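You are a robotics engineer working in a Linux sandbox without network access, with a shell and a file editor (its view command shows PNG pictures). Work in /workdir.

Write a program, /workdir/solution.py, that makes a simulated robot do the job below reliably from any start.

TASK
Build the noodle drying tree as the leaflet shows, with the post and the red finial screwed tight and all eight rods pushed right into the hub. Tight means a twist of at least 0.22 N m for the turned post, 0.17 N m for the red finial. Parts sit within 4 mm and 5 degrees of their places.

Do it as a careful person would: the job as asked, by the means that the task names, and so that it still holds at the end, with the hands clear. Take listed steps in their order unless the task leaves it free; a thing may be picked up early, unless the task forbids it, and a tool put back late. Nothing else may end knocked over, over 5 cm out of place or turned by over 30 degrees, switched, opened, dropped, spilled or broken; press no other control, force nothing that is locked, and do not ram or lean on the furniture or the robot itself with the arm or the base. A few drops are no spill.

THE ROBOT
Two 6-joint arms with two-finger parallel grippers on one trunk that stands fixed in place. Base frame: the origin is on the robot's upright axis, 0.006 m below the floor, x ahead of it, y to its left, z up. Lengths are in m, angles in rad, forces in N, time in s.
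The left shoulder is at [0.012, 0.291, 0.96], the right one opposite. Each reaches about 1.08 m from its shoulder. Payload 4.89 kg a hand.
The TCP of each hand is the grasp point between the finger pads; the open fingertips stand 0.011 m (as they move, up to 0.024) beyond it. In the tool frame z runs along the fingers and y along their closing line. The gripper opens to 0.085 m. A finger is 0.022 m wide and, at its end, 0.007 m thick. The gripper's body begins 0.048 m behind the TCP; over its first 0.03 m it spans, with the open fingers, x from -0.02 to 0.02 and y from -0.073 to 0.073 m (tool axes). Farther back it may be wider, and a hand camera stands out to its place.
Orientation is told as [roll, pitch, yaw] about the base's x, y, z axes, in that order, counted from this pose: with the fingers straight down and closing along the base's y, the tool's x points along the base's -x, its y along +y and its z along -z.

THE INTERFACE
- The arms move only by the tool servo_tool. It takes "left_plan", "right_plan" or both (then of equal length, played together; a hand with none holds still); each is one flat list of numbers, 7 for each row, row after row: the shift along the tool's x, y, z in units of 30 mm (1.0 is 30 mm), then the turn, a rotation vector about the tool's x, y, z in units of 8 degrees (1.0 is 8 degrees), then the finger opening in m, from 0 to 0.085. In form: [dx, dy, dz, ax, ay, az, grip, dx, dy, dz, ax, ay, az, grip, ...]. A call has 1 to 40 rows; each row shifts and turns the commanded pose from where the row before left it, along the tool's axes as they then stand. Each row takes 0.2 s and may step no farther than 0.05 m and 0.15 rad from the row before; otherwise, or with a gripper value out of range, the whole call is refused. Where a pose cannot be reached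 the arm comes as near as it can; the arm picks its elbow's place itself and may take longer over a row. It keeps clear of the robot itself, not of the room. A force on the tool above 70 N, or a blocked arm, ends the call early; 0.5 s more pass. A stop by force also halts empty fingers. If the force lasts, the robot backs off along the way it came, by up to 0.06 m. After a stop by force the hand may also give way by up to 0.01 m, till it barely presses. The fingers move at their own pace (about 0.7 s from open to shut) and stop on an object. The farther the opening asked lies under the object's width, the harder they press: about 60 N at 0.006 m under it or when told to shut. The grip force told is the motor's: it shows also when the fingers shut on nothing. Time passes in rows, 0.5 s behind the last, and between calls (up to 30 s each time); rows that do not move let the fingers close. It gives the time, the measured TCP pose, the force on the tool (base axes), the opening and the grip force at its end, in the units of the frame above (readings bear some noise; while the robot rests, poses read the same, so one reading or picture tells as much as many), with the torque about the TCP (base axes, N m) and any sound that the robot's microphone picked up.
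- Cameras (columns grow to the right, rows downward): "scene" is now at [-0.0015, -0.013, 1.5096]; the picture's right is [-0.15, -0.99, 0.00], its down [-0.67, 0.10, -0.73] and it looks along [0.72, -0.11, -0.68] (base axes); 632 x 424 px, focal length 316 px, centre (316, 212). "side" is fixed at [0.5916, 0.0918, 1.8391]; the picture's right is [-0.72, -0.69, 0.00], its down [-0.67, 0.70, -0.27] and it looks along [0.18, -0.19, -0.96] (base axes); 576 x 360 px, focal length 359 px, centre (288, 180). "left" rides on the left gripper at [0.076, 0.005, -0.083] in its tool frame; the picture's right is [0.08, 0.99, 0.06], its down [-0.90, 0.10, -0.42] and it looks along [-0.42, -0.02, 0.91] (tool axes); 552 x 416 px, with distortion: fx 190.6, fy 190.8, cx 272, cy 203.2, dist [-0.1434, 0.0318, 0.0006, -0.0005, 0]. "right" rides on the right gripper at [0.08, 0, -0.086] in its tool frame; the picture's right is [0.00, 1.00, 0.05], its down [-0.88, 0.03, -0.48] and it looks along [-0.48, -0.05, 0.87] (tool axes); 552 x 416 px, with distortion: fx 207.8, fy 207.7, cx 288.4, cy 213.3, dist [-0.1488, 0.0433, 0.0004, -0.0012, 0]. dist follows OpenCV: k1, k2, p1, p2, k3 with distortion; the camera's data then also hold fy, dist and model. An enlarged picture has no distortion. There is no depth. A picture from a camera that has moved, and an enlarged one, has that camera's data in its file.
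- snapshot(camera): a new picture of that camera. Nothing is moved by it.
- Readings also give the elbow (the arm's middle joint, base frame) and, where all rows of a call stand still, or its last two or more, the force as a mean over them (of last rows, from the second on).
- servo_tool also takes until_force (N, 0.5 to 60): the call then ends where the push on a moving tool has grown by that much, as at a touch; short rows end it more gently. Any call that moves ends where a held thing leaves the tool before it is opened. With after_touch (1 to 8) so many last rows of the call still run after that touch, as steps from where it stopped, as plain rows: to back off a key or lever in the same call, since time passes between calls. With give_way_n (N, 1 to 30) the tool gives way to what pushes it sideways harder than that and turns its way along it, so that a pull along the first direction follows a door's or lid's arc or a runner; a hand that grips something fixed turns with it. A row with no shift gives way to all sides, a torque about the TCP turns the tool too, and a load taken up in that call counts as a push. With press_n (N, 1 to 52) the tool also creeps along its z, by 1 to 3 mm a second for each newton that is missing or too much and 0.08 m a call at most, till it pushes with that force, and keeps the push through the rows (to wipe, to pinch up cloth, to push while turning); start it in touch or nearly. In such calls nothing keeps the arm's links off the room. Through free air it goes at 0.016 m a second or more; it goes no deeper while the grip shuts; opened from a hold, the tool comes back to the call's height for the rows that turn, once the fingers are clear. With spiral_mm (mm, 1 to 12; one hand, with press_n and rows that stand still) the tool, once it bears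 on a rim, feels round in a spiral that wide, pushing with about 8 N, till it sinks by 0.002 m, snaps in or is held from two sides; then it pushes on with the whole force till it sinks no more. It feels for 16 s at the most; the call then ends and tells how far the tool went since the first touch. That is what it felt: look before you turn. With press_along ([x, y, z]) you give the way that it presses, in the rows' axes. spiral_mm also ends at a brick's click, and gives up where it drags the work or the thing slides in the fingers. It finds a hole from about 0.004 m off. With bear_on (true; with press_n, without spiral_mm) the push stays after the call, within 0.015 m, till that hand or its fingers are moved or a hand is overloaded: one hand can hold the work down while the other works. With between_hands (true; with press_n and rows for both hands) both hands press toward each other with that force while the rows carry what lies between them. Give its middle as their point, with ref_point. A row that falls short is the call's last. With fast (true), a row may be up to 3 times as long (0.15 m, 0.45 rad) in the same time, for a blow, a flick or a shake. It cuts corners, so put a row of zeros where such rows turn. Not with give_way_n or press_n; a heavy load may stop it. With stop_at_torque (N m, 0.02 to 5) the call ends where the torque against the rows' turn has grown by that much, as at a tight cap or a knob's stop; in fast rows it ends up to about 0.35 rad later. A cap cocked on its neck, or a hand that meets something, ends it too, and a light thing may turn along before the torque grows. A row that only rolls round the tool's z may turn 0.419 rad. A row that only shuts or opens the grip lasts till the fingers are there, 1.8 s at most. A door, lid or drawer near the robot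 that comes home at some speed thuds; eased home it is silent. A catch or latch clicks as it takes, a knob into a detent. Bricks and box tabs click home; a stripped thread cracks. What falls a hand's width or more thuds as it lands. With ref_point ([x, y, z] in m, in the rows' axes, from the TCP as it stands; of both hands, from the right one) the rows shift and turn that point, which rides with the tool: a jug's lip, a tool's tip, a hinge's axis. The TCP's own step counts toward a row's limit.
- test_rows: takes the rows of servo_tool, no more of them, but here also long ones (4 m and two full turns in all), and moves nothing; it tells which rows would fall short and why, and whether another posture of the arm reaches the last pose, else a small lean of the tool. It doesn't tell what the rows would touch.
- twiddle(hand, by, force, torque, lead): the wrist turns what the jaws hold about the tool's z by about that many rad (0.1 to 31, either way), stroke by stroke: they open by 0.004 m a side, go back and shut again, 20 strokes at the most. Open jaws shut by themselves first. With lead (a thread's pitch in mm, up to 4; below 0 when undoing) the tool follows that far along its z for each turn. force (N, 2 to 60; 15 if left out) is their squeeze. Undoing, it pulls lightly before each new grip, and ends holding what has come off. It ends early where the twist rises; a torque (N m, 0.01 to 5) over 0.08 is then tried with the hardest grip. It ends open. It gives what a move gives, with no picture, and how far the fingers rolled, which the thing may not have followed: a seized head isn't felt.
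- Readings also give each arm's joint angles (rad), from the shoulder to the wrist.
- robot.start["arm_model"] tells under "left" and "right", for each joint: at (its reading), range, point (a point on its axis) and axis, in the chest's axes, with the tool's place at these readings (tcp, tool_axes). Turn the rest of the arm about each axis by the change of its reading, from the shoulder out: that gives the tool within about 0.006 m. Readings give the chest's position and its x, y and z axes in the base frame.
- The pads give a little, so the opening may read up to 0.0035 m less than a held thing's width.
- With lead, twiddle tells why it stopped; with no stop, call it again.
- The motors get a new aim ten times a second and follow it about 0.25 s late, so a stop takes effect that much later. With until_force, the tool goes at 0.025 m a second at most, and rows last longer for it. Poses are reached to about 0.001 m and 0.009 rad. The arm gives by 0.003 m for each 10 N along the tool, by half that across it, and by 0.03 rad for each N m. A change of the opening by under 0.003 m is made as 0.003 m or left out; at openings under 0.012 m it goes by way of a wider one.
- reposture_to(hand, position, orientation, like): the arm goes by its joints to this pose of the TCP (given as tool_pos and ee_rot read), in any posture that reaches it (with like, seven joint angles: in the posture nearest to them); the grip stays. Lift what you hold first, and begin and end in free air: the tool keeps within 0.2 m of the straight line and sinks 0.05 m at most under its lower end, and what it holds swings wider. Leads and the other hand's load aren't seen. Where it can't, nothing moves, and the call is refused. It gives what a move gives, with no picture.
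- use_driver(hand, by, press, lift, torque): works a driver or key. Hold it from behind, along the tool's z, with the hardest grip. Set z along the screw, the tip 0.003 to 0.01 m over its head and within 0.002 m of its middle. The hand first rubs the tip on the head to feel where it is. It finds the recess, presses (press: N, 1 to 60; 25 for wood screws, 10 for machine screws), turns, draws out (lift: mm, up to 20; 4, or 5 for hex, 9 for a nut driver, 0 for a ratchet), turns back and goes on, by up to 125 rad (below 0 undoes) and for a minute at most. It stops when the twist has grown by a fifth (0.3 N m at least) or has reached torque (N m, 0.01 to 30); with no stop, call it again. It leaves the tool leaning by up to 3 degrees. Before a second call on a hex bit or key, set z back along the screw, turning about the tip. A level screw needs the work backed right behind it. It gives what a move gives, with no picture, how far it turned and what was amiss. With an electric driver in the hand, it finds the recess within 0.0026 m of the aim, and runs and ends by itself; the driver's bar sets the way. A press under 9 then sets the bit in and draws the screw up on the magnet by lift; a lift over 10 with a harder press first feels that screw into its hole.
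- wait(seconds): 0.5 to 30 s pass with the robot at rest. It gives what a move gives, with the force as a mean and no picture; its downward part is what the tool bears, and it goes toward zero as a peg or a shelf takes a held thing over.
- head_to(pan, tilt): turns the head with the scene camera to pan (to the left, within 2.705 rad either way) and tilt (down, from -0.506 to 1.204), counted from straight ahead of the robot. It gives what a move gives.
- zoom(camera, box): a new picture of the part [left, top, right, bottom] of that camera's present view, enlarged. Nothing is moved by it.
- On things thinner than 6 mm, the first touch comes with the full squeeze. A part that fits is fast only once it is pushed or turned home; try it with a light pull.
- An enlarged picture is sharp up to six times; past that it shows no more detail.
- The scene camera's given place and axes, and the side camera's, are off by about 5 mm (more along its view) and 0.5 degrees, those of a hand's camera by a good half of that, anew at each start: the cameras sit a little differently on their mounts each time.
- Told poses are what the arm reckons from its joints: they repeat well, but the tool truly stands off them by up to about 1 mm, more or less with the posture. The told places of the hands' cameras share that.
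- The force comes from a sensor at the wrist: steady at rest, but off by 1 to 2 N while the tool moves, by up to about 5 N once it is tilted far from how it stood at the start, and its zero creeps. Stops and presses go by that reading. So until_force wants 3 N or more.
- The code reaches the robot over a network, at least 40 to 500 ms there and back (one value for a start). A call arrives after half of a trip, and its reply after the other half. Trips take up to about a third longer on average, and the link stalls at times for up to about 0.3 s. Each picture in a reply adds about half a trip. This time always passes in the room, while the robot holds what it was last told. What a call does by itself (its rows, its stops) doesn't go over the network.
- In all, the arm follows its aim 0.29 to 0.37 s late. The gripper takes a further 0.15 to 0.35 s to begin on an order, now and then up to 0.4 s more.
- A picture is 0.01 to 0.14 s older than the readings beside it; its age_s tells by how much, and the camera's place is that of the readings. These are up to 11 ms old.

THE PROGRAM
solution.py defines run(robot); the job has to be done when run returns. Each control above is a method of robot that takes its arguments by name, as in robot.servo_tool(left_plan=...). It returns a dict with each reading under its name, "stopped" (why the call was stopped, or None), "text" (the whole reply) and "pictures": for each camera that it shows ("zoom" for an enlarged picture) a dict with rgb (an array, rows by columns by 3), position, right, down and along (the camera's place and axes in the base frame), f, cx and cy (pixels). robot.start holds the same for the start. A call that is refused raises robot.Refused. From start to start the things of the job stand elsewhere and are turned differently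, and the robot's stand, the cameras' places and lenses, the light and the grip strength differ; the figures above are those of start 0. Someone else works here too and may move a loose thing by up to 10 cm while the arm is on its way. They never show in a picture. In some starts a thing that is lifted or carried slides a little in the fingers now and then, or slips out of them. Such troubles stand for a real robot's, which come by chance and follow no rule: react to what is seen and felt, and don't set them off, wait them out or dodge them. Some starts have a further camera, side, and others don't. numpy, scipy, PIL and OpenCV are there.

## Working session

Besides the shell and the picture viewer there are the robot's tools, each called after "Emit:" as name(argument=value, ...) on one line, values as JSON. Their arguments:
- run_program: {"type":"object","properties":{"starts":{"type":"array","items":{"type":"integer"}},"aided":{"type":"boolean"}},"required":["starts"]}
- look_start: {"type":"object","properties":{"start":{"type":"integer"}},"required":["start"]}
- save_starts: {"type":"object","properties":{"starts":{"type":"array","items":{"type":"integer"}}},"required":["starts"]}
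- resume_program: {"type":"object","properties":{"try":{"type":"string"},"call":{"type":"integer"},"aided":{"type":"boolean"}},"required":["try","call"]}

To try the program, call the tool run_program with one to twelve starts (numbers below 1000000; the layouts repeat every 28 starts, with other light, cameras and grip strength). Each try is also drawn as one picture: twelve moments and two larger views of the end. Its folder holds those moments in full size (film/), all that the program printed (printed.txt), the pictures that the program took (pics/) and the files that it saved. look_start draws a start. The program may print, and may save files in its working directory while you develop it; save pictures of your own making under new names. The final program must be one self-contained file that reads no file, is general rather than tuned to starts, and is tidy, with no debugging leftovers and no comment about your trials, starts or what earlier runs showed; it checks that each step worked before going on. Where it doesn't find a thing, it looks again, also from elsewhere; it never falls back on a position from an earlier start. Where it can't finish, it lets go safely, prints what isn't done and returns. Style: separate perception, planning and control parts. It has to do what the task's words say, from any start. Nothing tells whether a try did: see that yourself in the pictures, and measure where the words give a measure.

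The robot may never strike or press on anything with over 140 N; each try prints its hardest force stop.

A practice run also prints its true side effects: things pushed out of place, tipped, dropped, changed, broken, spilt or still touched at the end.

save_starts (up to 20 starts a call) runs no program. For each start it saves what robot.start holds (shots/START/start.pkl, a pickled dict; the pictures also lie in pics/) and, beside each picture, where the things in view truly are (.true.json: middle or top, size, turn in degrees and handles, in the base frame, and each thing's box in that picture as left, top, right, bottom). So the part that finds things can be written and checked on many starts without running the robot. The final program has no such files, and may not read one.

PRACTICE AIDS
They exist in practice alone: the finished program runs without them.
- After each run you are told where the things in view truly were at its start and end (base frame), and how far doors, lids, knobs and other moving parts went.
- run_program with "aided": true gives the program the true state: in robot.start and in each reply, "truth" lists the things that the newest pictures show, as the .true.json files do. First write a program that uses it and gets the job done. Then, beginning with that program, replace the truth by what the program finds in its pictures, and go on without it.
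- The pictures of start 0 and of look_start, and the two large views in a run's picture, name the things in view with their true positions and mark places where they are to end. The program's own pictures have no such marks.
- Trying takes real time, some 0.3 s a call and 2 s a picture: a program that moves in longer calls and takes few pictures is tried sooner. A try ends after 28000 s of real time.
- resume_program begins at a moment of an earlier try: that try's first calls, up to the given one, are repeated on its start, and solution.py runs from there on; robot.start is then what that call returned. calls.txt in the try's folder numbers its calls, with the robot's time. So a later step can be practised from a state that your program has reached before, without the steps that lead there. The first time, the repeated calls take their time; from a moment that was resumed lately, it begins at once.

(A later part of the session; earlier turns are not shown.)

```bash
cd /workdir && ls && wc -l src/* dev/* && cat build.sh
```

```text
__pycache__
build.sh
dev
last.sh
mont.py
pics
runs
shots
solution.py
src
start0
tmp
truths.py
   128 src/00_head.py
   124 src/05_parts.py
   113 src/10_view.py
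   112 src/12_fit.py
   151 src/14_search.py
    97 src/30_kin.py
   304 src/32_plan.py
   120 src/40_rig.py
   213 src/50_bench.py
   220 src/52_skills.py
   139 src/60_job.py
    24 dev/cal.py
    10 dev/data.py
    33 dev/det.py
    23 dev/e1.py
    32 dev/e2.py
    12 dev/e3.py
    23 dev/e4.py
    37 dev/e5.py
    19 dev/e6.py
    24 dev/e7.py
    52 dev/e8.py
    27 dev/env.py
    34 dev/hook.py
    16 dev/kin0.py
    70 dev/lib0.py
    25 dev/plan1.py
    50 dev/prof.py
    15 dev/prof2.py
    11 dev/t1.py
  2258 total
# ./build.sh -> dev build with recorder;  ./build.sh final -> clean file
cd /workdir
if [ "$1" = final ]; then cat src/*.py | grep -v '#DBG$' > solution.py; else cat src/*.py dev/hook.py > solution.py; fi
python3 -m py_compile solution.py && wc -l solution.py
```

```bash
cd /workdir && cat src/00_head.py src/05_parts.py src/10_view.py
```

```text
"""Builds the noodle drying tree: post into foot, hub on post, finial on top, eight rods in the hub.

The file has five parts: geometry, perception (pictures to poses), planning (poses to motions),
control (motions to robot calls) and the job, which ties them together step by step.
Poses are 4 x 4 matrices in the base frame; lengths are in m and angles in rad.
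"""
import copy
import itertools
from collections import namedtuple
from contextlib import contextmanager
from functools import cached_property, lru_cache

import cv2
import numpy as np
from scipy import ndimage
from scipy.sparse.csgraph import dijkstra
from scipy.spatial import cKDTree
from scipy.spatial.transform import Rotation

HANDS = ("left", "right")
OTHER = {"left": "right", "right": "left"}


class Trouble(Exception):
    """A step did not work; the message says why."""


# ======================================================================================
# Geometry
# ======================================================================================

X, Y, UP = np.eye(3)


def unit(v):
    v = np.asarray(v, float)
    return v / np.maximum(np.linalg.norm(v, axis=-1, keepdims=True), 1e-12)


def norm(v):
    return np.linalg.norm(v, axis=-1)


def heading(angle):
    """The level direction at this angle from the base's x axis."""
    return np.stack([np.cos(angle), np.sin(angle), np.zeros_like(angle, float)], -1)


def bearing(v):
    return np.arctan2(v[..., 1], v[..., 0])


def wrap(angle, period=2 * np.pi):
    return (angle + period / 2) % period - period / 2


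def frame(origin, z, x):
    """Poses with the given z axes, and x axes as near to the given ones as can be."""
    origin, z, x = np.broadcast_arrays(np.asarray(origin, float), unit(z), np.asarray(x, float))
    y = unit(np.cross(z, x))
    pose = np.zeros(origin.shape[:-1] + (4, 4))
    pose[..., :3, :] = np.stack([np.cross(y, z), y, z, origin], -1)
    pose[..., 3, 3] = 1
    return pose


def motion(shift=(0, 0, 0), turn=(0, 0, 0), about=(0, 0, 0)):
    """Rigid motions: a turn (rotation vector) about a point, then a shift."""
    shift, turn, about = np.broadcast_arrays(*(np.asarray(a, float) for a in (shift, turn, about)))
    shape = shift.shape[:-1]
    pose = np.zeros(shape + (4, 4))
    pose[..., :3, :3] = Rotation.from_rotvec(turn.reshape(-1, 3).copy()).as_matrix().reshape(shape + (3, 3))
    pose[..., :3, 3] = shift + about - np.einsum("...ij,...j->...i", pose[..., :3, :3], about)
    pose[..., 3, 3] = 1
    return pose


def inverse(pose):
    return np.linalg.inv(pose)


def apply(pose, points):
    """Points, given in the axes of one pose, in the outer frame."""
    return np.asarray(points) @ pose[:3, :3].T + pose[:3, 3]


def place(pose):
    return pose[..., :3, 3]


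def axis(pose, index=2):
    return pose[..., :3, index]


def turn_of(pose):
    return Rotation.from_matrix(pose[..., :3, :3]).as_rotvec()


def turn_between(a, b):
    """The smallest turn that takes direction a to direction b."""
    normal = np.cross(a, b)
    return unit(normal) * np.arctan2(norm(normal), np.sum(a * b, -1))[..., None]


def line(start, end, step, turn_step=0.1):
    """Poses along the straight way from one pose to another, without the first."""
    shift, turn = place(end) - place(start), turn_of(end @ inverse(start))
    count = max(1, int(np.ceil(max(norm(shift) / step, norm(turn) / turn_step))))
    share = np.arange(1, count + 1)[:, None] / count
    return motion(share * shift, share * turn, place(start)) @ start


def combinations(*ranges):
    """Every combination of the values, as one flat array for each range."""
    return [grid.ravel() for grid in np.meshgrid(*ranges, indexing="ij")]


def ramp(value, zero, one):
    """Goes from 0 to 1 as the value goes from `zero` to `one`."""
    return np.clip((value - zero) / (one - zero), 0, 1)


def moved(poses, balls):
    """Balls (x, y, z, radius), given in the axes of the poses, in the outer frame."""
    centres = balls[..., :3] @ np.swapaxes(poses[..., :3, :3], -1, -2) + place(poses)[..., None, :]
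    return np.concatenate([centres, np.broadcast_to(balls[..., 3:], centres.shape[:-1] + (1,))], -1)


# ======================================================================================
# The kit
# ======================================================================================

# All figures are in mm and degrees, for a kit of size 1. Rings are (height, radius) from bottom to top.
# Pinches are the heights where fingers can hold the part. Rests are the ways it can lie on the table
# or in its rack: (tilt of its axis, height of its middle).
Kind = namedtuple("Kind", "colour sides rings pinches rests")
KINDS = {
    "foot": Kind("white", 96, [(0, 92), (4, 95), (26, 95), (30, 91)], [], [(0, 15)]),
    "post": Kind("beech", 32,
                 [(0, 3.5), (12, 3.5), (12, 20), (21.5, 20), (30, 13.3), (38, 16.2), (45, 15), (151, 15),
                  (159, 18), (166.8, 18), (166.8, 9), (209, 9), (210.3, 7.7), (210.3, 3.5), (222, 3.5)],
                 [17, 58, 70, 82, 94, 106, 120, 136, 182, 192], [(90.8, 18.8)]),
    "hub": Kind("walnut", 8, [(0, 43.9), (26, 43.9), (26, 18.8), (44, 18.8)], [35],
                [(0, 22), (180, 22), (90, 44), (144, 29)]),
    "finial": Kind("red", 32, [(0, 11.3), (6, 11.3), (11.4, 19), (23, 19), (28, 17), (30, 4)], [17.5],
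                   [(0, 15), (90, 19), (180, 15)]),
    "rod": Kind("beech", 24, [(0, 5), (1.5, 6), (168.5, 6), (170, 5)], [85, 100, 125, 160], [(90, 24), (90, 6)]),
    "block": Kind("oak", 4, [(0, 40), (24, 40)], [], [(0, 12), (90, 40)]),
}
THREADS = {"post": 0.22, "finial": 0.17}  # the twist that counts as tight, in N m
PITCH = 0.00125


class Shape:
    """A turned, square or eight-sided body round the z axis, with its middle at the origin."""

    def __init__(self, name, size):
        self.name, self.size, self.kind = name, size, KINDS[name]
        self.colour = self.kind.colour
        rings = np.array(self.kind.rings) * size / 1000
        self.half = rings[-1, 0] / 2
        self.heights, self.radii = rings[:, 0] - self.half, rings[:, 1]
        self.radius = self.radii.max()
        self.extent = np.hypot(self.heights, self.radii).max()
        step = 2 * np.pi / self.kind.sides
        corners = heading((np.arange(self.kind.sides) + 0.5) * step) / np.cos(step / 2)
        self.mesh = (np.pad(self.radii, 1)[:, None, None] * corners
                     + np.pad(self.heights, 1, "edge")[:, None, None] * UP)
        onward = np.roll(self.mesh, -1, 1)
        self.normals = np.cross(onward[1:] - self.mesh[:-1], self.mesh[1:] - onward[:-1])

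    def level(self, millimetres):
        """The z coordinate of a height as given in the table of kinds."""
        return np.asarray(millimetres) * self.size / 1000 - self.half

    def radius_at(self, z):
        return np.interp(z, self.heights, self.radii, 0, 0)

    def off_axis(self, points):
        x, y = np.abs(points[..., 0]), np.abs(points[..., 1])
        if self.kind.sides > 8:
            return np.hypot(x, y)
        return np.maximum(np.maximum(x, y), (x + y) / np.sqrt(2) * (self.kind.sides == 8))

    @cached_property
    def balls(self):
        """A chain of balls that stands in for the body."""
        z = np.linspace(-1, 1, int(self.half / self.radius) + 1) * max(self.half - self.radius, 0)
        return np.c_[z[:, None] * UP, np.full_like(z, self.radius)]

    @cached_property
    def distances(self):
        """Signed distance to the surface, by distance from the axis and height, in steps of half a mm."""
        off_axis, z = np.meshgrid(np.arange(0, 0.25, 0.0005), np.arange(-0.25, 0.25, 0.0005), indexing="ij")
        solid = off_axis < self.radius_at(z)
        return 0.0005 * (ndimage.distance_transform_edt(~solid) - ndimage.distance_transform_edt(solid) + solid - 0.5)

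    def distance(self, points):
        row = np.minimum(self.off_axis(points) / 0.0005 + 0.5, 499).astype(int)
        return self.distances[row, np.clip(points[..., 2] / 0.0005 + 500.5, 0, 999).astype(int)]

    def outline(self, eye, count):
        """Points on the outer contour as seen from the eye, and their outward directions."""
        lit = (np.sum(self.normals * (eye - self.mesh[:-1]), -1) > 0).astype(int)
        sense = np.concatenate([lit[1:] - lit[:-1], lit - np.roll(lit, 1, 1)])
        starts = np.concatenate([self.mesh[1:-1], self.mesh[1:]])[sense != 0]
        spans = np.concatenate([np.roll(self.mesh, -1, 1)[1:-1], self.mesh[:-1]])[sense != 0] - starts
        points, outward = along_edges(starts, spans, np.cross(spans, unit(eye - starts)) * sense[sense != 0, None], count)
        depths = np.geomspace(0.001, 2 * self.extent, 16)
        sight = points + 0.0007 * outward + np.r_[depths, -depths][:, None, None] * unit(eye - points)
        outer = np.all(self.off_axis(sight) >= self.radius_at(sight[..., 2]), 0)
        return points[outer], outward[outer]


class Pads:
    """The straight edges of both finger pads of a fully open hand, in its tool frame."""

    colour = "black"

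    @staticmethod
    def outline(eye, count):
        edges = []
        for side in (-1, 1):
            edges += [((-0.011, side * 0.0426, -0.02), 0.025 * UP, -X),
                      ((0.011, side * 0.044, -0.02), 0.025 * UP, X),
                      ((-0.007, side * 0.0426, 0.0113), 0.014 * X, UP)]
        starts, spans, outward = np.array(edges).transpose(1, 0, 2)
        across = unit(np.cross(spans, eye - starts))
        return along_edges(starts, spans, across * np.sign(np.sum(across * outward, -1))[:, None], count)


def along_edges(starts, spans, outward, count):
    """Points spread over edges in proportion to the lengths of their outward vectors."""
    ends = np.r_[0, np.cumsum(norm(outward))]
    at = np.interp((np.arange(count) + 0.5) / count * ends[-1], ends, np.arange(len(ends)))
    edge = at.astype(int)
    return starts[edge] + (at - edge)[:, None] * spans[edge], unit(outward[edge])


class Part:
    """A shape with its pose in the frame of what carries it: a hand (by name), another part, or the base."""

    def __init__(self, shape, pose, carrier=None):
        self.shape, self.pose, self.carrier = shape, pose, carrier
        self.lost = False

    def where(self, tools):
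        if self.carrier is None:
            return self.pose
        return (tools[self.carrier] if self.carrier in HANDS else self.carrier.where(tools)) @ self.pose


# ======================================================================================
# Perception
# ======================================================================================

class Lens:
    """What is learnt about a camera: how it sits against its told pose, and how it shows white."""

    def __init__(self):
        self.pose, self.white = np.eye(4), np.ones(3)


class View:
    """One picture with its camera's model, and the robot's tools and body (as balls) at that time."""

    def __init__(self, picture, lens, tools=None, balls=np.zeros((0, 4))):
        self.lens, self.tools, self.balls = lens, tools, balls
        self.rgb = cv2.GaussianBlur((picture["rgb"] / lens.white).astype(np.float32), (0, 0), 0.7)
        self.size = np.array(self.rgb.shape[1::-1])
        self.pose = frame(picture["position"], picture["along"], picture["right"])
        self.focal = np.array([picture["f"], picture.get("fy", picture["f"])])
        self.centre = np.array([picture["cx"], picture["cy"]]) - 0.5
        self.dist = picture.get("dist")

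    @property
    def eye(self):
        return place(self.pose @ self.lens.pose)

    def to_pixels(self, flat):
        if self.dist is not None:
            k1, k2, p1, p2, k3 = self.dist
            x, y = flat[..., 0], flat[..., 1]
            r2 = np.minimum(x * x + y * y, 6.0)
            radial = 1 + r2 * (k1 + r2 * (k2 + r2 * k3))
            flat = np.stack([x * radial + 2 * p1 * x * y + p2 * (r2 + 2 * x * x),
                             y * radial + 2 * p2 * x * y + p1 * (r2 + 2 * y * y)], -1)
        return flat * self.focal + self.centre

    def project(self, points):
        local = apply(inverse(self.pose @ self.lens.pose), points)
        depth = local[..., 2:]
        return np.where(depth > 0.01, self.to_pixels(local[..., :2] / np.maximum(depth, 0.01)), -1e4)

    def frames(self, points):
        pixels = self.project(points)
        return np.all((pixels >= 2) & (pixels <= self.size - 3), -1)

    def shows(self, points):
        """Which of the points are in the picture and not behind the robot."""
        return self.frames(points) & ~hidden(points, self.eye, self.balls)

    def colours_at(self, points):
        return sample(self.rgb, self.project(points))

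    @cached_property
    def table_tone(self):
        tone = np.log(self.rgb[::3, ::3].mean(-1) + 6)
        return np.average(tone, weights=likeness("green", self.rgb[::3, ::3]) + 1e-3)

    def evidence(self, colour, points):
        """How well the picture matches a material at these points, by hue and by brightness."""
        rgb = self.colours_at(points)
        tone = np.log(rgb.mean(-1) + 6) - self.table_tone
        limits = {"white": (0.0, 0.5), "beech": (-0.4, 0.6), "walnut": (0.4, -0.3)}.get(colour, (-1.0, -0.4))
        return likeness(colour, rgb) * ramp(tone, *limits)

    def bare_table(self):
        """A mask of the pixels that show the table's even green."""
        logs = np.log(cv2.GaussianBlur(self.rgb, (0, 0), 0.7) + 6)
        hue = logs[..., :2] - logs[..., 1:]
        green = likeness("green", self.rgb) > 0.9
        usual = np.median(hue[green], 0) if green.any() else np.ones(2)
        tone = logs.mean(-1)
        uneven = np.abs(tone - (cv2.medianBlur(np.uint8(44 * tone), 9) + 0.5) / 44) > 0.07
        covered = np.uint8(uneven | (norm(hue - usual) > 0.5 * norm(usual)) | (np.abs(tone - self.table_tone) > 0.7))
        # Glass shows only as thin, broken edges: fill in what lies between such.
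        thin = covered & ~cv2.dilate(cv2.erode(covered, np.ones((8, 8))), np.ones((15, 15)))
        return np.float32(1 - (covered | cv2.morphologyEx(thin, cv2.MORPH_CLOSE, np.ones((19, 19)))))


def balance_white(view, foot):
    """Takes the marble foot in a picture as that camera's white."""
    white = np.median(view.colours_at(apply(foot.pose, 0.5 * foot.shape.mesh[-2:-1]))[0], 0) * view.lens.white
    view.lens.white = white / white.mean()


def hidden(points, eye, balls):
    """Which of the points lie behind one of the balls (x, y, z, radius)."""
    centres = balls[:, :3] - eye
    depth = np.clip(unit(points - eye) @ centres.T, 0, norm(points - eye)[..., None])
    crossed = norm(centres) ** 2 + depth * (depth - 2 * unit(points - eye) @ centres.T) < balls[:, 3] ** 2
    return np.any(crossed & (norm(centres) > balls[:, 3] + 0.015), -1)


def sample(image, pixels):
    """Bilinear samples of an image at a two-dimensional array of pixel positions; zero outside."""
    return cv2.remap(image, np.clip(pixels, -10, 1e4).astype(np.float32), None, cv2.INTER_LINEAR)


def likeness(colour, rgb):
    """How well pixels match the hue of a material, from 0 to 1."""
    red, green, blue = np.moveaxis(np.log(rgb + 6), -1, 0)
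    redness, warmth = red - green, red - blue
    if colour == "green":
        return ramp(redness, -0.04, -0.12) * ramp(green - blue, -0.16, -0.08)
    if colour == "red":
        return ramp(redness, 0.35, 0.65)
    if colour in ("beech", "oak", "walnut"):
        return ramp(warmth, 0.05, 0.22) * ramp(redness, -0.04, 0.04) * ramp(redness, 0.85, 0.6)
    if colour == "white":
        return ramp(np.abs(redness), 0.22, 0.1) * ramp(np.abs(warmth), 0.4, 0.22) * ramp(green, 4.0, 4.6)
    return ramp(np.maximum(red, green), 5.5, 3.3)
```

```bash
cd /workdir && cat src/12_fit.py src/14_search.py src/30_kin.py
```

```text
Edges = namedtuple("Edges", "points pixels normals spread share")


def find_edges(part, view, reach):
    """Looks across the part's expected outline, up to `reach` to either side, for its edges."""
    pose = part.where(view.tools)
    local, outward = part.shape.outline(apply(inverse(pose), view.eye), 240)
    shown = view.shows(apply(pose, local))
    local, outward = local[shown], outward[shown]
    if len(local) < 8:
        return None
    pixels = view.project(apply(pose, local))
    per_metre = (view.project(apply(pose, local + 1e-4 * outward)) - pixels) / 1e-4
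    along = np.cross(outward, unit(apply(inverse(pose), view.eye) - local))
    normals = unit(view.project(apply(pose, local + 1e-4 * along)) - pixels)[:, ::-1] * [1, -1]
    span = np.maximum(reach * norm(per_metre), 2.5)[:, None]
    step = np.maximum(span / 20, 0.7)
    offsets = step * np.arange(-24, 25)
    across = pixels[:, None] + offsets[..., None] * normals[:, None]
    sideways = normals[:, None, ::-1] * [1, -1]
    colours = np.mean([sample(view.rgb, across + shift * sideways) for shift in (-1.2, 0, 1.2)], 0)
    own = likeness(part.shape.colour, colours)
    change = np.sqrt(colours[:, 2:] + 6) - np.sqrt(colours[:, :-2] + 6)
    contrast = norm(change - 0.6 * change.mean(-1, keepdims=True))
    before, middle, after = contrast[:, 2:-4], contrast[:, 3:-3], contrast[:, 4:-2]
    offsets = offsets[:, 4:-4]
    score = (np.sqrt(ramp(middle, 0.15, 1.5)) * own[:, 1:-7] * (1 - 0.6 * own[:, 7:-1])
             * (middle >= before) * (middle > after) * (np.abs(offsets) <= span) * (1 - 0.5 * (offsets / span) ** 2)
             * np.all((across[:, 4:-4] > 1.5) & (across[:, 4:-4] < view.size - 2.5), -1))
    best = np.arange(len(local)), score.argmax(1)
    peak = 0.5 * (after[best] - before[best]) / np.maximum(2 * middle[best] - before[best] - after[best], 1e-6)
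    found = score[best] > 0.1
    pixels = pixels + (offsets[best] + peak * step[:, 0])[:, None] * normals
    spread = np.hypot(0.35, 0.00012 * norm(per_metre))
    ends = np.abs(outward[:, 2]) > 0.4
    weight = np.where(ends, np.clip(0.5 * np.sum(~ends) / max(ends.sum(), 4), 1, None), 1)
    return Edges(local[found], pixels[found], normals[found], spread[found], weight[found] / max(weight.sum(), 30))


def edge_errors(part, view, edges):
    offsets = view.project(apply(part.where(view.tools), edges.points)) - edges.pixels
    return np.sum(offsets * edges.normals, -1) / edges.spread


class Freedom:
    """How far a pose may be off: the spreads of its shifts and turns in a frame, and of its size."""

    def __init__(self, owner, shift, turn, axes=np.eye(4), growth=0.0):
        self.owner, self.axes, self.start = owner, axes, inverse(axes) @ owner.pose
        self.spreads = np.r_[np.broadcast_to(shift, 3), np.broadcast_to(turn, 3), growth]
        self.values = np.zeros(7)

    def nudge(self, index, amount):
        """Changes some of the seven values by so many of their spreads."""
        self.values[index] += amount
        step = self.values * self.spreads
        self.owner.pose = self.axes @ motion(step[:3], step[3:6]) @ np.diag([1 + step[6]] * 3 + [1]) @ self.start


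def fit(sightings, freedoms, reach):
    """Moves the free poses till the outlines lie on the edges in the pictures.

    Sightings are (part, view) pairs. Returns for each the share of its visible outline that matches.
    """
    unknowns = [(freedom, index) for freedom in freedoms for index in np.flatnonzero(freedom.spreads)]
    for span in np.geomspace(reach, 0.0006, 3 + int(np.log2(reach / 0.001))):
        found = [(part, view, find_edges(part, view, span)) for part, view in sightings]

        def errors():
            return np.concatenate([[0.0]] + [edge_errors(*item) for item in found if item[2]])

        error, slopes = errors(), []
        for freedom, index in unknowns:
            freedom.nudge(index, 0.01)
            slopes.append((errors() - error) / 0.01)
            freedom.nudge(index, -0.01)
        slopes, step = np.array(slopes), np.zeros(len(slopes))
        values = [freedom.values[index] for freedom, index in unknowns]
        for tolerance in np.geomspace(1 + np.percentile(np.abs(error), 85), 1.5, 8):
            weighted = slopes * 0.15 / (1 + ((error + step @ slopes) / tolerance) ** 2) ** 1.5
            step = -np.linalg.solve(weighted @ slopes.T + np.eye(len(step)), weighted @ error + values)
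        for (freedom, index), amount in zip(unknowns, step):
            freedom.nudge(index, amount)
    return [item[2].share @ (np.abs(edge_errors(*item)) < 3) if item[2] else 0.0 for item in found]


def colour_contrast(part, view, poses):
    """For each pose, how much more the part's colour shows just inside its outline than just outside."""
    rim, outward = part.shape.outline(apply(inverse(part.where(view.tools)), view.eye), 120)
    inside, outside = (np.einsum("nij,kj->nki", poses[:, :3, :3], rim + shift * outward) + place(poses)[:, None]
                       for shift in (-0.003, 0.003))
    return np.mean(view.evidence(part.shape.colour, inside) - view.evidence(part.shape.colour, outside), 1)


def fit_widely(sightings, freedom):
    """Fits from the present pose and, if that matches badly, from the likeliest others. Returns the match."""
    best = np.mean(fit(sightings, [freedom], 0.006)), freedom.values.copy()
    if best[0] < 0.8:
        trials, poses = np.random.default_rng(0).uniform(-2.5, 2.5, (2500, 7)), []
        for values in trials:
            freedom.nudge(..., values - freedom.values)
            poses.append([part.where(view.tools) for part, view in sightings])
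        scores = sum(colour_contrast(*sighting, column) for sighting, column in zip(sightings, np.swapaxes(poses, 0, 1)))
        for values in trials[np.argsort(-scores)[:6]]:
            freedom.nudge(..., values - freedom.values)
            match = np.mean(fit(sightings, [freedom], 0.008))
            if match > best[0] + 0.03:
                best = match, freedom.values.copy()
        freedom.nudge(..., best[1] - freedom.values)
    return best[0]


def level_grid(low, high, cell):
    """Points of a level grid between two corners, at the height of the first."""
    x, y = np.meshgrid(np.arange(low[0], high[0], cell), np.arange(low[1], high[1], cell), indexing="ij")
    return np.stack([x, y, np.full_like(x, low[2])], -1)


def shadow(shape, pose, eye, cell):
    """A mask, centred on the part, of what it covers of the level plane through its middle."""
    rays = apply(pose, shape.mesh) - eye
    cast = (eye + rays * (pose[2, 3] - eye[2]) / np.minimum(rays[..., 2:], -0.02) - place(pose))[..., 1::-1] / cell
    half = int(np.abs(cast).max()) + 5
    mask = np.zeros((2 * half + 1, 2 * half + 1), np.uint8)
    for band in np.concatenate([cast[:-1], cast[1:]], 1):
        cv2.fillConvexPoly(mask, cv2.convexHull(np.round(16 * (band + half)).astype(np.int32)), 1, shift=4)
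    return mask


def resting_poses(shape, rests):
    """For each way that the part can lie: its poses over the origin, at all distinct headings."""
    for tilt, height in rests:
        period = 2 * np.pi / (shape.kind.sides if tilt % 180 == 0 else 2 if shape.name == "rod" else 1)
        yaws = np.arange(0, period, max(0.01, 0.4 * shape.radius * (tilt % 180 > 0)) / shape.extent)
        yield motion(UP * height * shape.size / 1000, yaws[:, None] * UP) @ motion(turn=np.radians(tilt) * Y)


def guesses(shape, rests, view, table, centre, radius, count):
    """The likeliest resting poses of a part within `radius` of a spot, from patches of its colour."""
    cell, found = 0.003, []
    middle = np.r_[centre[:2], table.height]
    for poses in resting_poses(shape, rests):
        poses = motion(middle) @ poses
        grid = level_grid(place(poses[0]) - (radius + shape.extent) * (X + Y), middle + radius + shape.extent, cell)
        evidence = view.evidence(shape.colour, grid).astype(np.float32)
        allowed = (table.margin(grid) > 0.01) & (norm(grid - place(poses[0])) < radius)
        scores = []
        for pose in poses:
            inside = shadow(shape, pose, view.eye, cell)
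            around = cv2.dilate(inside, np.ones((5, 5), np.uint8)) - inside
            scores.append(cv2.filter2D(evidence, -1, np.float32(inside / inside.sum() - around / around.sum())))
        best = np.max(scores, 0) * allowed
        for i, j in np.argwhere((best == ndimage.maximum_filter(best, 11)) & (best > 0.15)):
            pose = poses[np.argmax([score[i, j] for score in scores])]
            found.append((best[i, j], motion(grid[i, j] - place(pose)) @ pose))
    return [pose for _, pose in sorted(found, key=lambda item: -item[0])[:count]]


def lying_freedom(part, shift=0.006, turn=0.08):
    return Freedom(part, [shift, shift, 0.0008], [0.005, 0.005, turn], motion(place(part.pose)))


def colour_share(part, view):
    """How much of the part's expected area has its colour."""
    pose = part.where(view.tools)
    rim, _ = part.shape.outline(apply(inverse(pose), view.eye), 60)
    inner = apply(pose, np.concatenate([rim * share for share in (0.3, 0.6, 0.8)]))
    return np.average(view.evidence(part.shape.colour, inner[None])[0], weights=view.shows(inner) + 1e-6)


def recognise(shape, rests, view, table, centre, radius):
    """The parts of this shape that lie near a spot, best match first; one may be there twice."""
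    fitted = []
    for pose in guesses(shape, rests, view, table, centre, radius, 6):
        part = Part(shape, pose)
        match = fit([(part, view)], [lying_freedom(part)], 0.006)[0]
        if match > 0.72 and colour_share(part, view) > 0.45 and view.frames(apply(part.pose, shape.mesh)).all():
            fitted.append((match, part))
    return [part for _, part in sorted(fitted, key=lambda item: -item[0])]


def coincide(shape, pose, other, view):
    """Whether a part at this pose would be the same patch of the picture as another, known part."""
    known = other.where(view.tools)
    rays = apply(pose, np.linspace(-0.8, 0.8, 9)[:, None] * shape.half * UP) - view.eye
    spine = view.eye + rays * (known[2, 3] - view.eye[2]) / rays[:, 2:]
    inside = other.shape.distance(apply(inverse(known), spine)) < 0.002
    return inside.mean() > 0.5 and (other.shape.name != "foot" or shape.name == "foot")


class Table:
    """The green top: its height, its outline, and the other things that stand on it."""

    CELL, LAYER, TALLEST = 0.004, 0.008, 0.3

    def __init__(self, view, height):
        self.space = self.tops = None
        self.measure(view, height)

    def measure(self, view, height):
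        self.height = height
        self.grid = level_grid((0.3, -1.2, height), (1.6, 1.2), self.CELL)
        green = ndimage.binary_opening(likeness("green", view.colours_at(self.grid)) > 0.5, iterations=2)
        labels, count = ndimage.label(green)
        if not count:
            raise Trouble("the table is not in sight")
        top = self.grid[labels == 1 + np.bincount(labels.ravel())[1:].argmax()]
        centre, sides, angle = cv2.minAreaRect(np.float32(top[:, :2]))
        self.pose, self.half = motion((*centre, height), np.radians(angle) * UP), np.array(sides) / 2
        self.grid = level_grid(top.min(0) - 0.1 * (X + Y), top.max(0) + 0.1, self.CELL)

    def margin(self, points):
        """How far points lie inside the table's edge."""
        return np.min(self.half - np.abs(apply(inverse(self.pose), points)[..., :2]), -1)

    def map_clutter(self, views, parts):
        """Finds where something other than the parts hides the green, and how tall it can be at most."""
        masks = [view.bare_table() for view in views]
        covered = self.margin(self.grid) > 0.025
        for view, mask in zip(views, masks):
            covered &= sample(mask, view.project(self.grid)) < 0.5
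        racks = np.zeros_like(covered)
        for part in parts:
            distance = part.shape.distance(apply(inverse(part.pose), self.grid * (1, 1, 0) + part.pose[2, 3] * UP))
            if part.shape.name == "rod":
                racks |= covered & (distance < 0.045)
            else:
                covered &= distance > 0.02
        things = ndimage.binary_opening(covered & ~racks, np.ones((4, 4)))
        levels = np.arange(0.02, self.TALLEST, self.LAYER)
        columns = self.grid[things][:, None] + levels[:, None] * UP
        solid, witnesses = np.ones(columns.shape[:2], bool), 0
        for view, mask in zip(views, masks):
            solid &= sample(cv2.erode(mask, np.ones((5, 5))), view.project(columns)) < 0.5
            behind = view.eye + (columns - view.eye) * (self.height - view.eye[2]) / (columns - view.eye)[..., 2:]
            witnesses += view.shows(columns) & (self.margin(behind) > 0.02)
        solid &= (witnesses >= 2) | np.logical_and.accumulate(solid, 1)
        self.tops = racks * self.LAYER
        self.tops[things] = np.max(solid * levels, 1, initial=0.02) + self.LAYER
        self.slope_leaflet(things)
        self.tops = np.maximum(self.tops, ndimage.maximum_filter(self.tops * (self.tops > 0.1), 7))
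        filled = (np.arange(0, self.TALLEST + 0.15, self.LAYER) <= self.tops[..., None]) & (self.tops[..., None] > 0)
        spacing = (self.CELL, self.CELL, self.LAYER)
        self.space = np.float32(ndimage.distance_transform_edt(~filled, spacing)
                                - ndimage.distance_transform_edt(filled, spacing) + self.CELL * filled)

    def slope_leaflet(self, things):
        """The widest thing is the leaflet, a card that leans back by 30 degrees."""
        labels, _ = ndimage.label(things)
        card = labels == 1 + np.bincount(labels.ravel(), minlength=2)[1:].argmax()
        if card.sum() * self.CELL ** 2 > 0.025:
            depth = self.grid[card] @ heading(wrap(bearing(axis(self.pose, 0)), np.pi / 2))
            self.tops[card] = np.minimum(self.tops[card], 1.8 * (depth - depth.min()))

    def distance(self, points):
        """How far points are from the table and from the clutter on it."""
        distance = np.maximum(points[..., 2] - self.height, -0.03 - self.margin(points))
        if self.space is None:
            return distance - self.TALLEST
        cells = np.moveaxis((points - self.grid[0, 0]) / (self.CELL, self.CELL, self.LAYER), -1, 0)
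        return np.minimum(distance, ndimage.map_coordinates(self.space, cells, order=1, mode="nearest"))


# ======================================================================================
# Planning
# ======================================================================================

class Arm:
    """Kinematics of one arm, in its elbow-up, wrist-out posture.

    A posture is six joint angles. The right arm is reckoned as the mirror image of the left.
    """

    REAL_JOINTS = [0, 1, 3, 4, 5, 6]

    def __init__(self, hand, model, chest):
        self.mirror = np.diag([1.0, 1.0 if hand == "left" else -1.0, 1.0, 1.0])
        point = np.array(model["point"])
        across = unit(model["axis"][1])
        self.base = point[0] + chest
        self.upper, self.fore = (norm(np.cross(point[b] - point[a], across)) for a, b in ((1, 3), (3, 4)))
        self.offset = abs((point[5] - point[0]) @ across)
        self.wrist = abs((point[6] - point[5]) @ unit(model["axis"][5]))
        self.tool = abs((model["tcp"] - point[5]) @ unit(model["axis"][6]))
        self.low, self.high = np.array(model["range"])[self.REAL_JOINTS].T + [[0.06], [-0.06]]
        self.low[4], self.high[4] = 0.3, np.pi - 0.3

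    def links(self, q):
        """Shoulder, elbow and both wrist points, then the arm plane's normal, wrist axis and tool axis."""
        out = heading(-q[..., 0])
        across = np.cross(UP, out)

        def in_plane(from_upright):
            return np.sin(from_upright)[..., None] * out + np.cos(from_upright)[..., None] * UP

        flip = np.diag(self.mirror)[:3]
        shoulder = self.base * flip - self.offset * across
        elbow = shoulder + self.upper * in_plane(q[..., 1])
        first = elbow + self.fore * in_plane(q[..., 1] + q[..., 2])
        wrist_axis = in_plane(q[..., 1] + q[..., 2] - q[..., 3] + np.pi / 2)
        tool_axis = np.sin(q[..., 4:5]) * np.cross(across, wrist_axis) - np.cos(q[..., 4:5]) * across
        second = first + self.wrist * wrist_axis
        return [v * flip for v in (shoulder, elbow, first, second, across, wrist_axis, tool_axis)]

    def forward(self, q):
        *_, second, _, wrist_axis, z = self.links(q)
        side = np.cross(z, wrist_axis) * self.mirror[1, 1]
        return frame(second + self.tool * z, z, np.sin(q[..., 5:]) * side - np.cos(q[..., 5:]) * wrist_axis)

    def solve(self, pose, strict=True):
        """Postures for tool poses. Where there is none: NaN if strict, else the nearest, whatever the limits."""
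        pose = self.mirror @ motion(-self.base) @ pose @ self.mirror
        z = axis(pose)
        second = place(pose) - self.tool * z
        with np.errstate(invalid="ignore"):
            swing = bearing(second) + np.arcsin(self.offset / norm(second[..., :2]))
            out = heading(swing)
            across = np.cross(UP, out)
            wrist_axis = unit(np.cross(z, across))
            first = second - self.wrist * wrist_axis
            ahead, above = np.sum(first * out, -1), first[..., 2]
            stretch = (ahead ** 2 + above ** 2 - self.upper ** 2 - self.fore ** 2) / (2 * self.upper * self.fore)
            bend = np.arccos(np.clip(stretch, -1, 1))
            lift = np.arctan2(ahead, above) - np.arctan2(self.fore * np.sin(bend),
                                                         self.upper + self.fore * np.cos(bend))
            pitch = lift + bend - np.arctan2(-wrist_axis[..., 2], np.sum(wrist_axis * out, -1))
            yaw = np.arccos(np.clip(-np.sum(z * across, -1), -1, 1))
            roll = np.arctan2(-np.sum(wrist_axis * axis(pose, 1), -1), -np.sum(wrist_axis * axis(pose, 0), -1))
            q = np.stack([-swing, lift, bend, pitch, yaw, roll], -1)
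            possible = np.all((q >= self.low) & (q <= self.high), -1) & (np.abs(stretch) < 1)
            return np.where(possible[..., None], q, np.nan) if strict else q

    def balls(self, q):
        """Balls that stand in for the upper arm, the forearm and the wrist."""
        shoulder, elbow, first, second, across, *_ = self.links(q)
        aside = self.offset * across
        chain = [(shoulder + share * (elbow - shoulder), 0.07) for share in (0.6, 0.8, 1)]
        chain += [(elbow + aside + share * (first - elbow), 0.055) for share in np.linspace(0, 1, 7)]
        chain += [(first + aside / 2, 0.045)] + [(first + share * (second - first), 0.048) for share in (-0.2, 0.4, 1)]
        return np.stack([np.concatenate([centre, np.full_like(centre[..., :1], r)], -1) for centre, r in chain], -2)


def fingertip(opening):
    """How far the fingertips stand beyond the TCP; they swing on links 0.057 m long."""
    return np.sqrt(0.057 ** 2 - (opening / 2 - 0.006) ** 2) - 0.033


def gripper_balls(opening, camera=(0.088, 0, -0.102)):
    """Balls that stand in for the gripper and its camera, in the tool frame."""
    y, tip = np.asarray(opening) / 2, fingertip(opening)
    finger = [(x, y + 0.0037, tip - 0.0042, 0.004) for x in (-0.0065, 0, 0.0065)]
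    finger += [(x, y + 0.0052, tip - back, 0.0055) for x in (-0.006, 0.006) for back in (0.012, 0.021, 0.031)]
    finger += [(x, y + 0.009, tip - 0.044, 0.009) for x in (-0.007, 0.007)]
    finger += [(0, y + 0.019, tip - 0.054, 0.014), (0, 0.044 + 0.35 * y, -0.068, 0.018)]
    balls = finger + [(x, -side, z, r) for x, side, z, r in finger]
    balls += [(0, -0.018, -0.068, 0.022), (0, 0.018, -0.068, 0.022), (-0.048, 0, -0.118, 0.025), (*camera, 0.027)]
    balls += [(0.055, 0, -0.12, 0.018), (0, 0, -0.108, 0.041), (0, 0, -0.15, 0.043), (0, 0, -0.195, 0.045)]
    return np.stack([np.stack(np.broadcast_arrays(y, *ball)[1:], -1) for ball in balls], -2)
```

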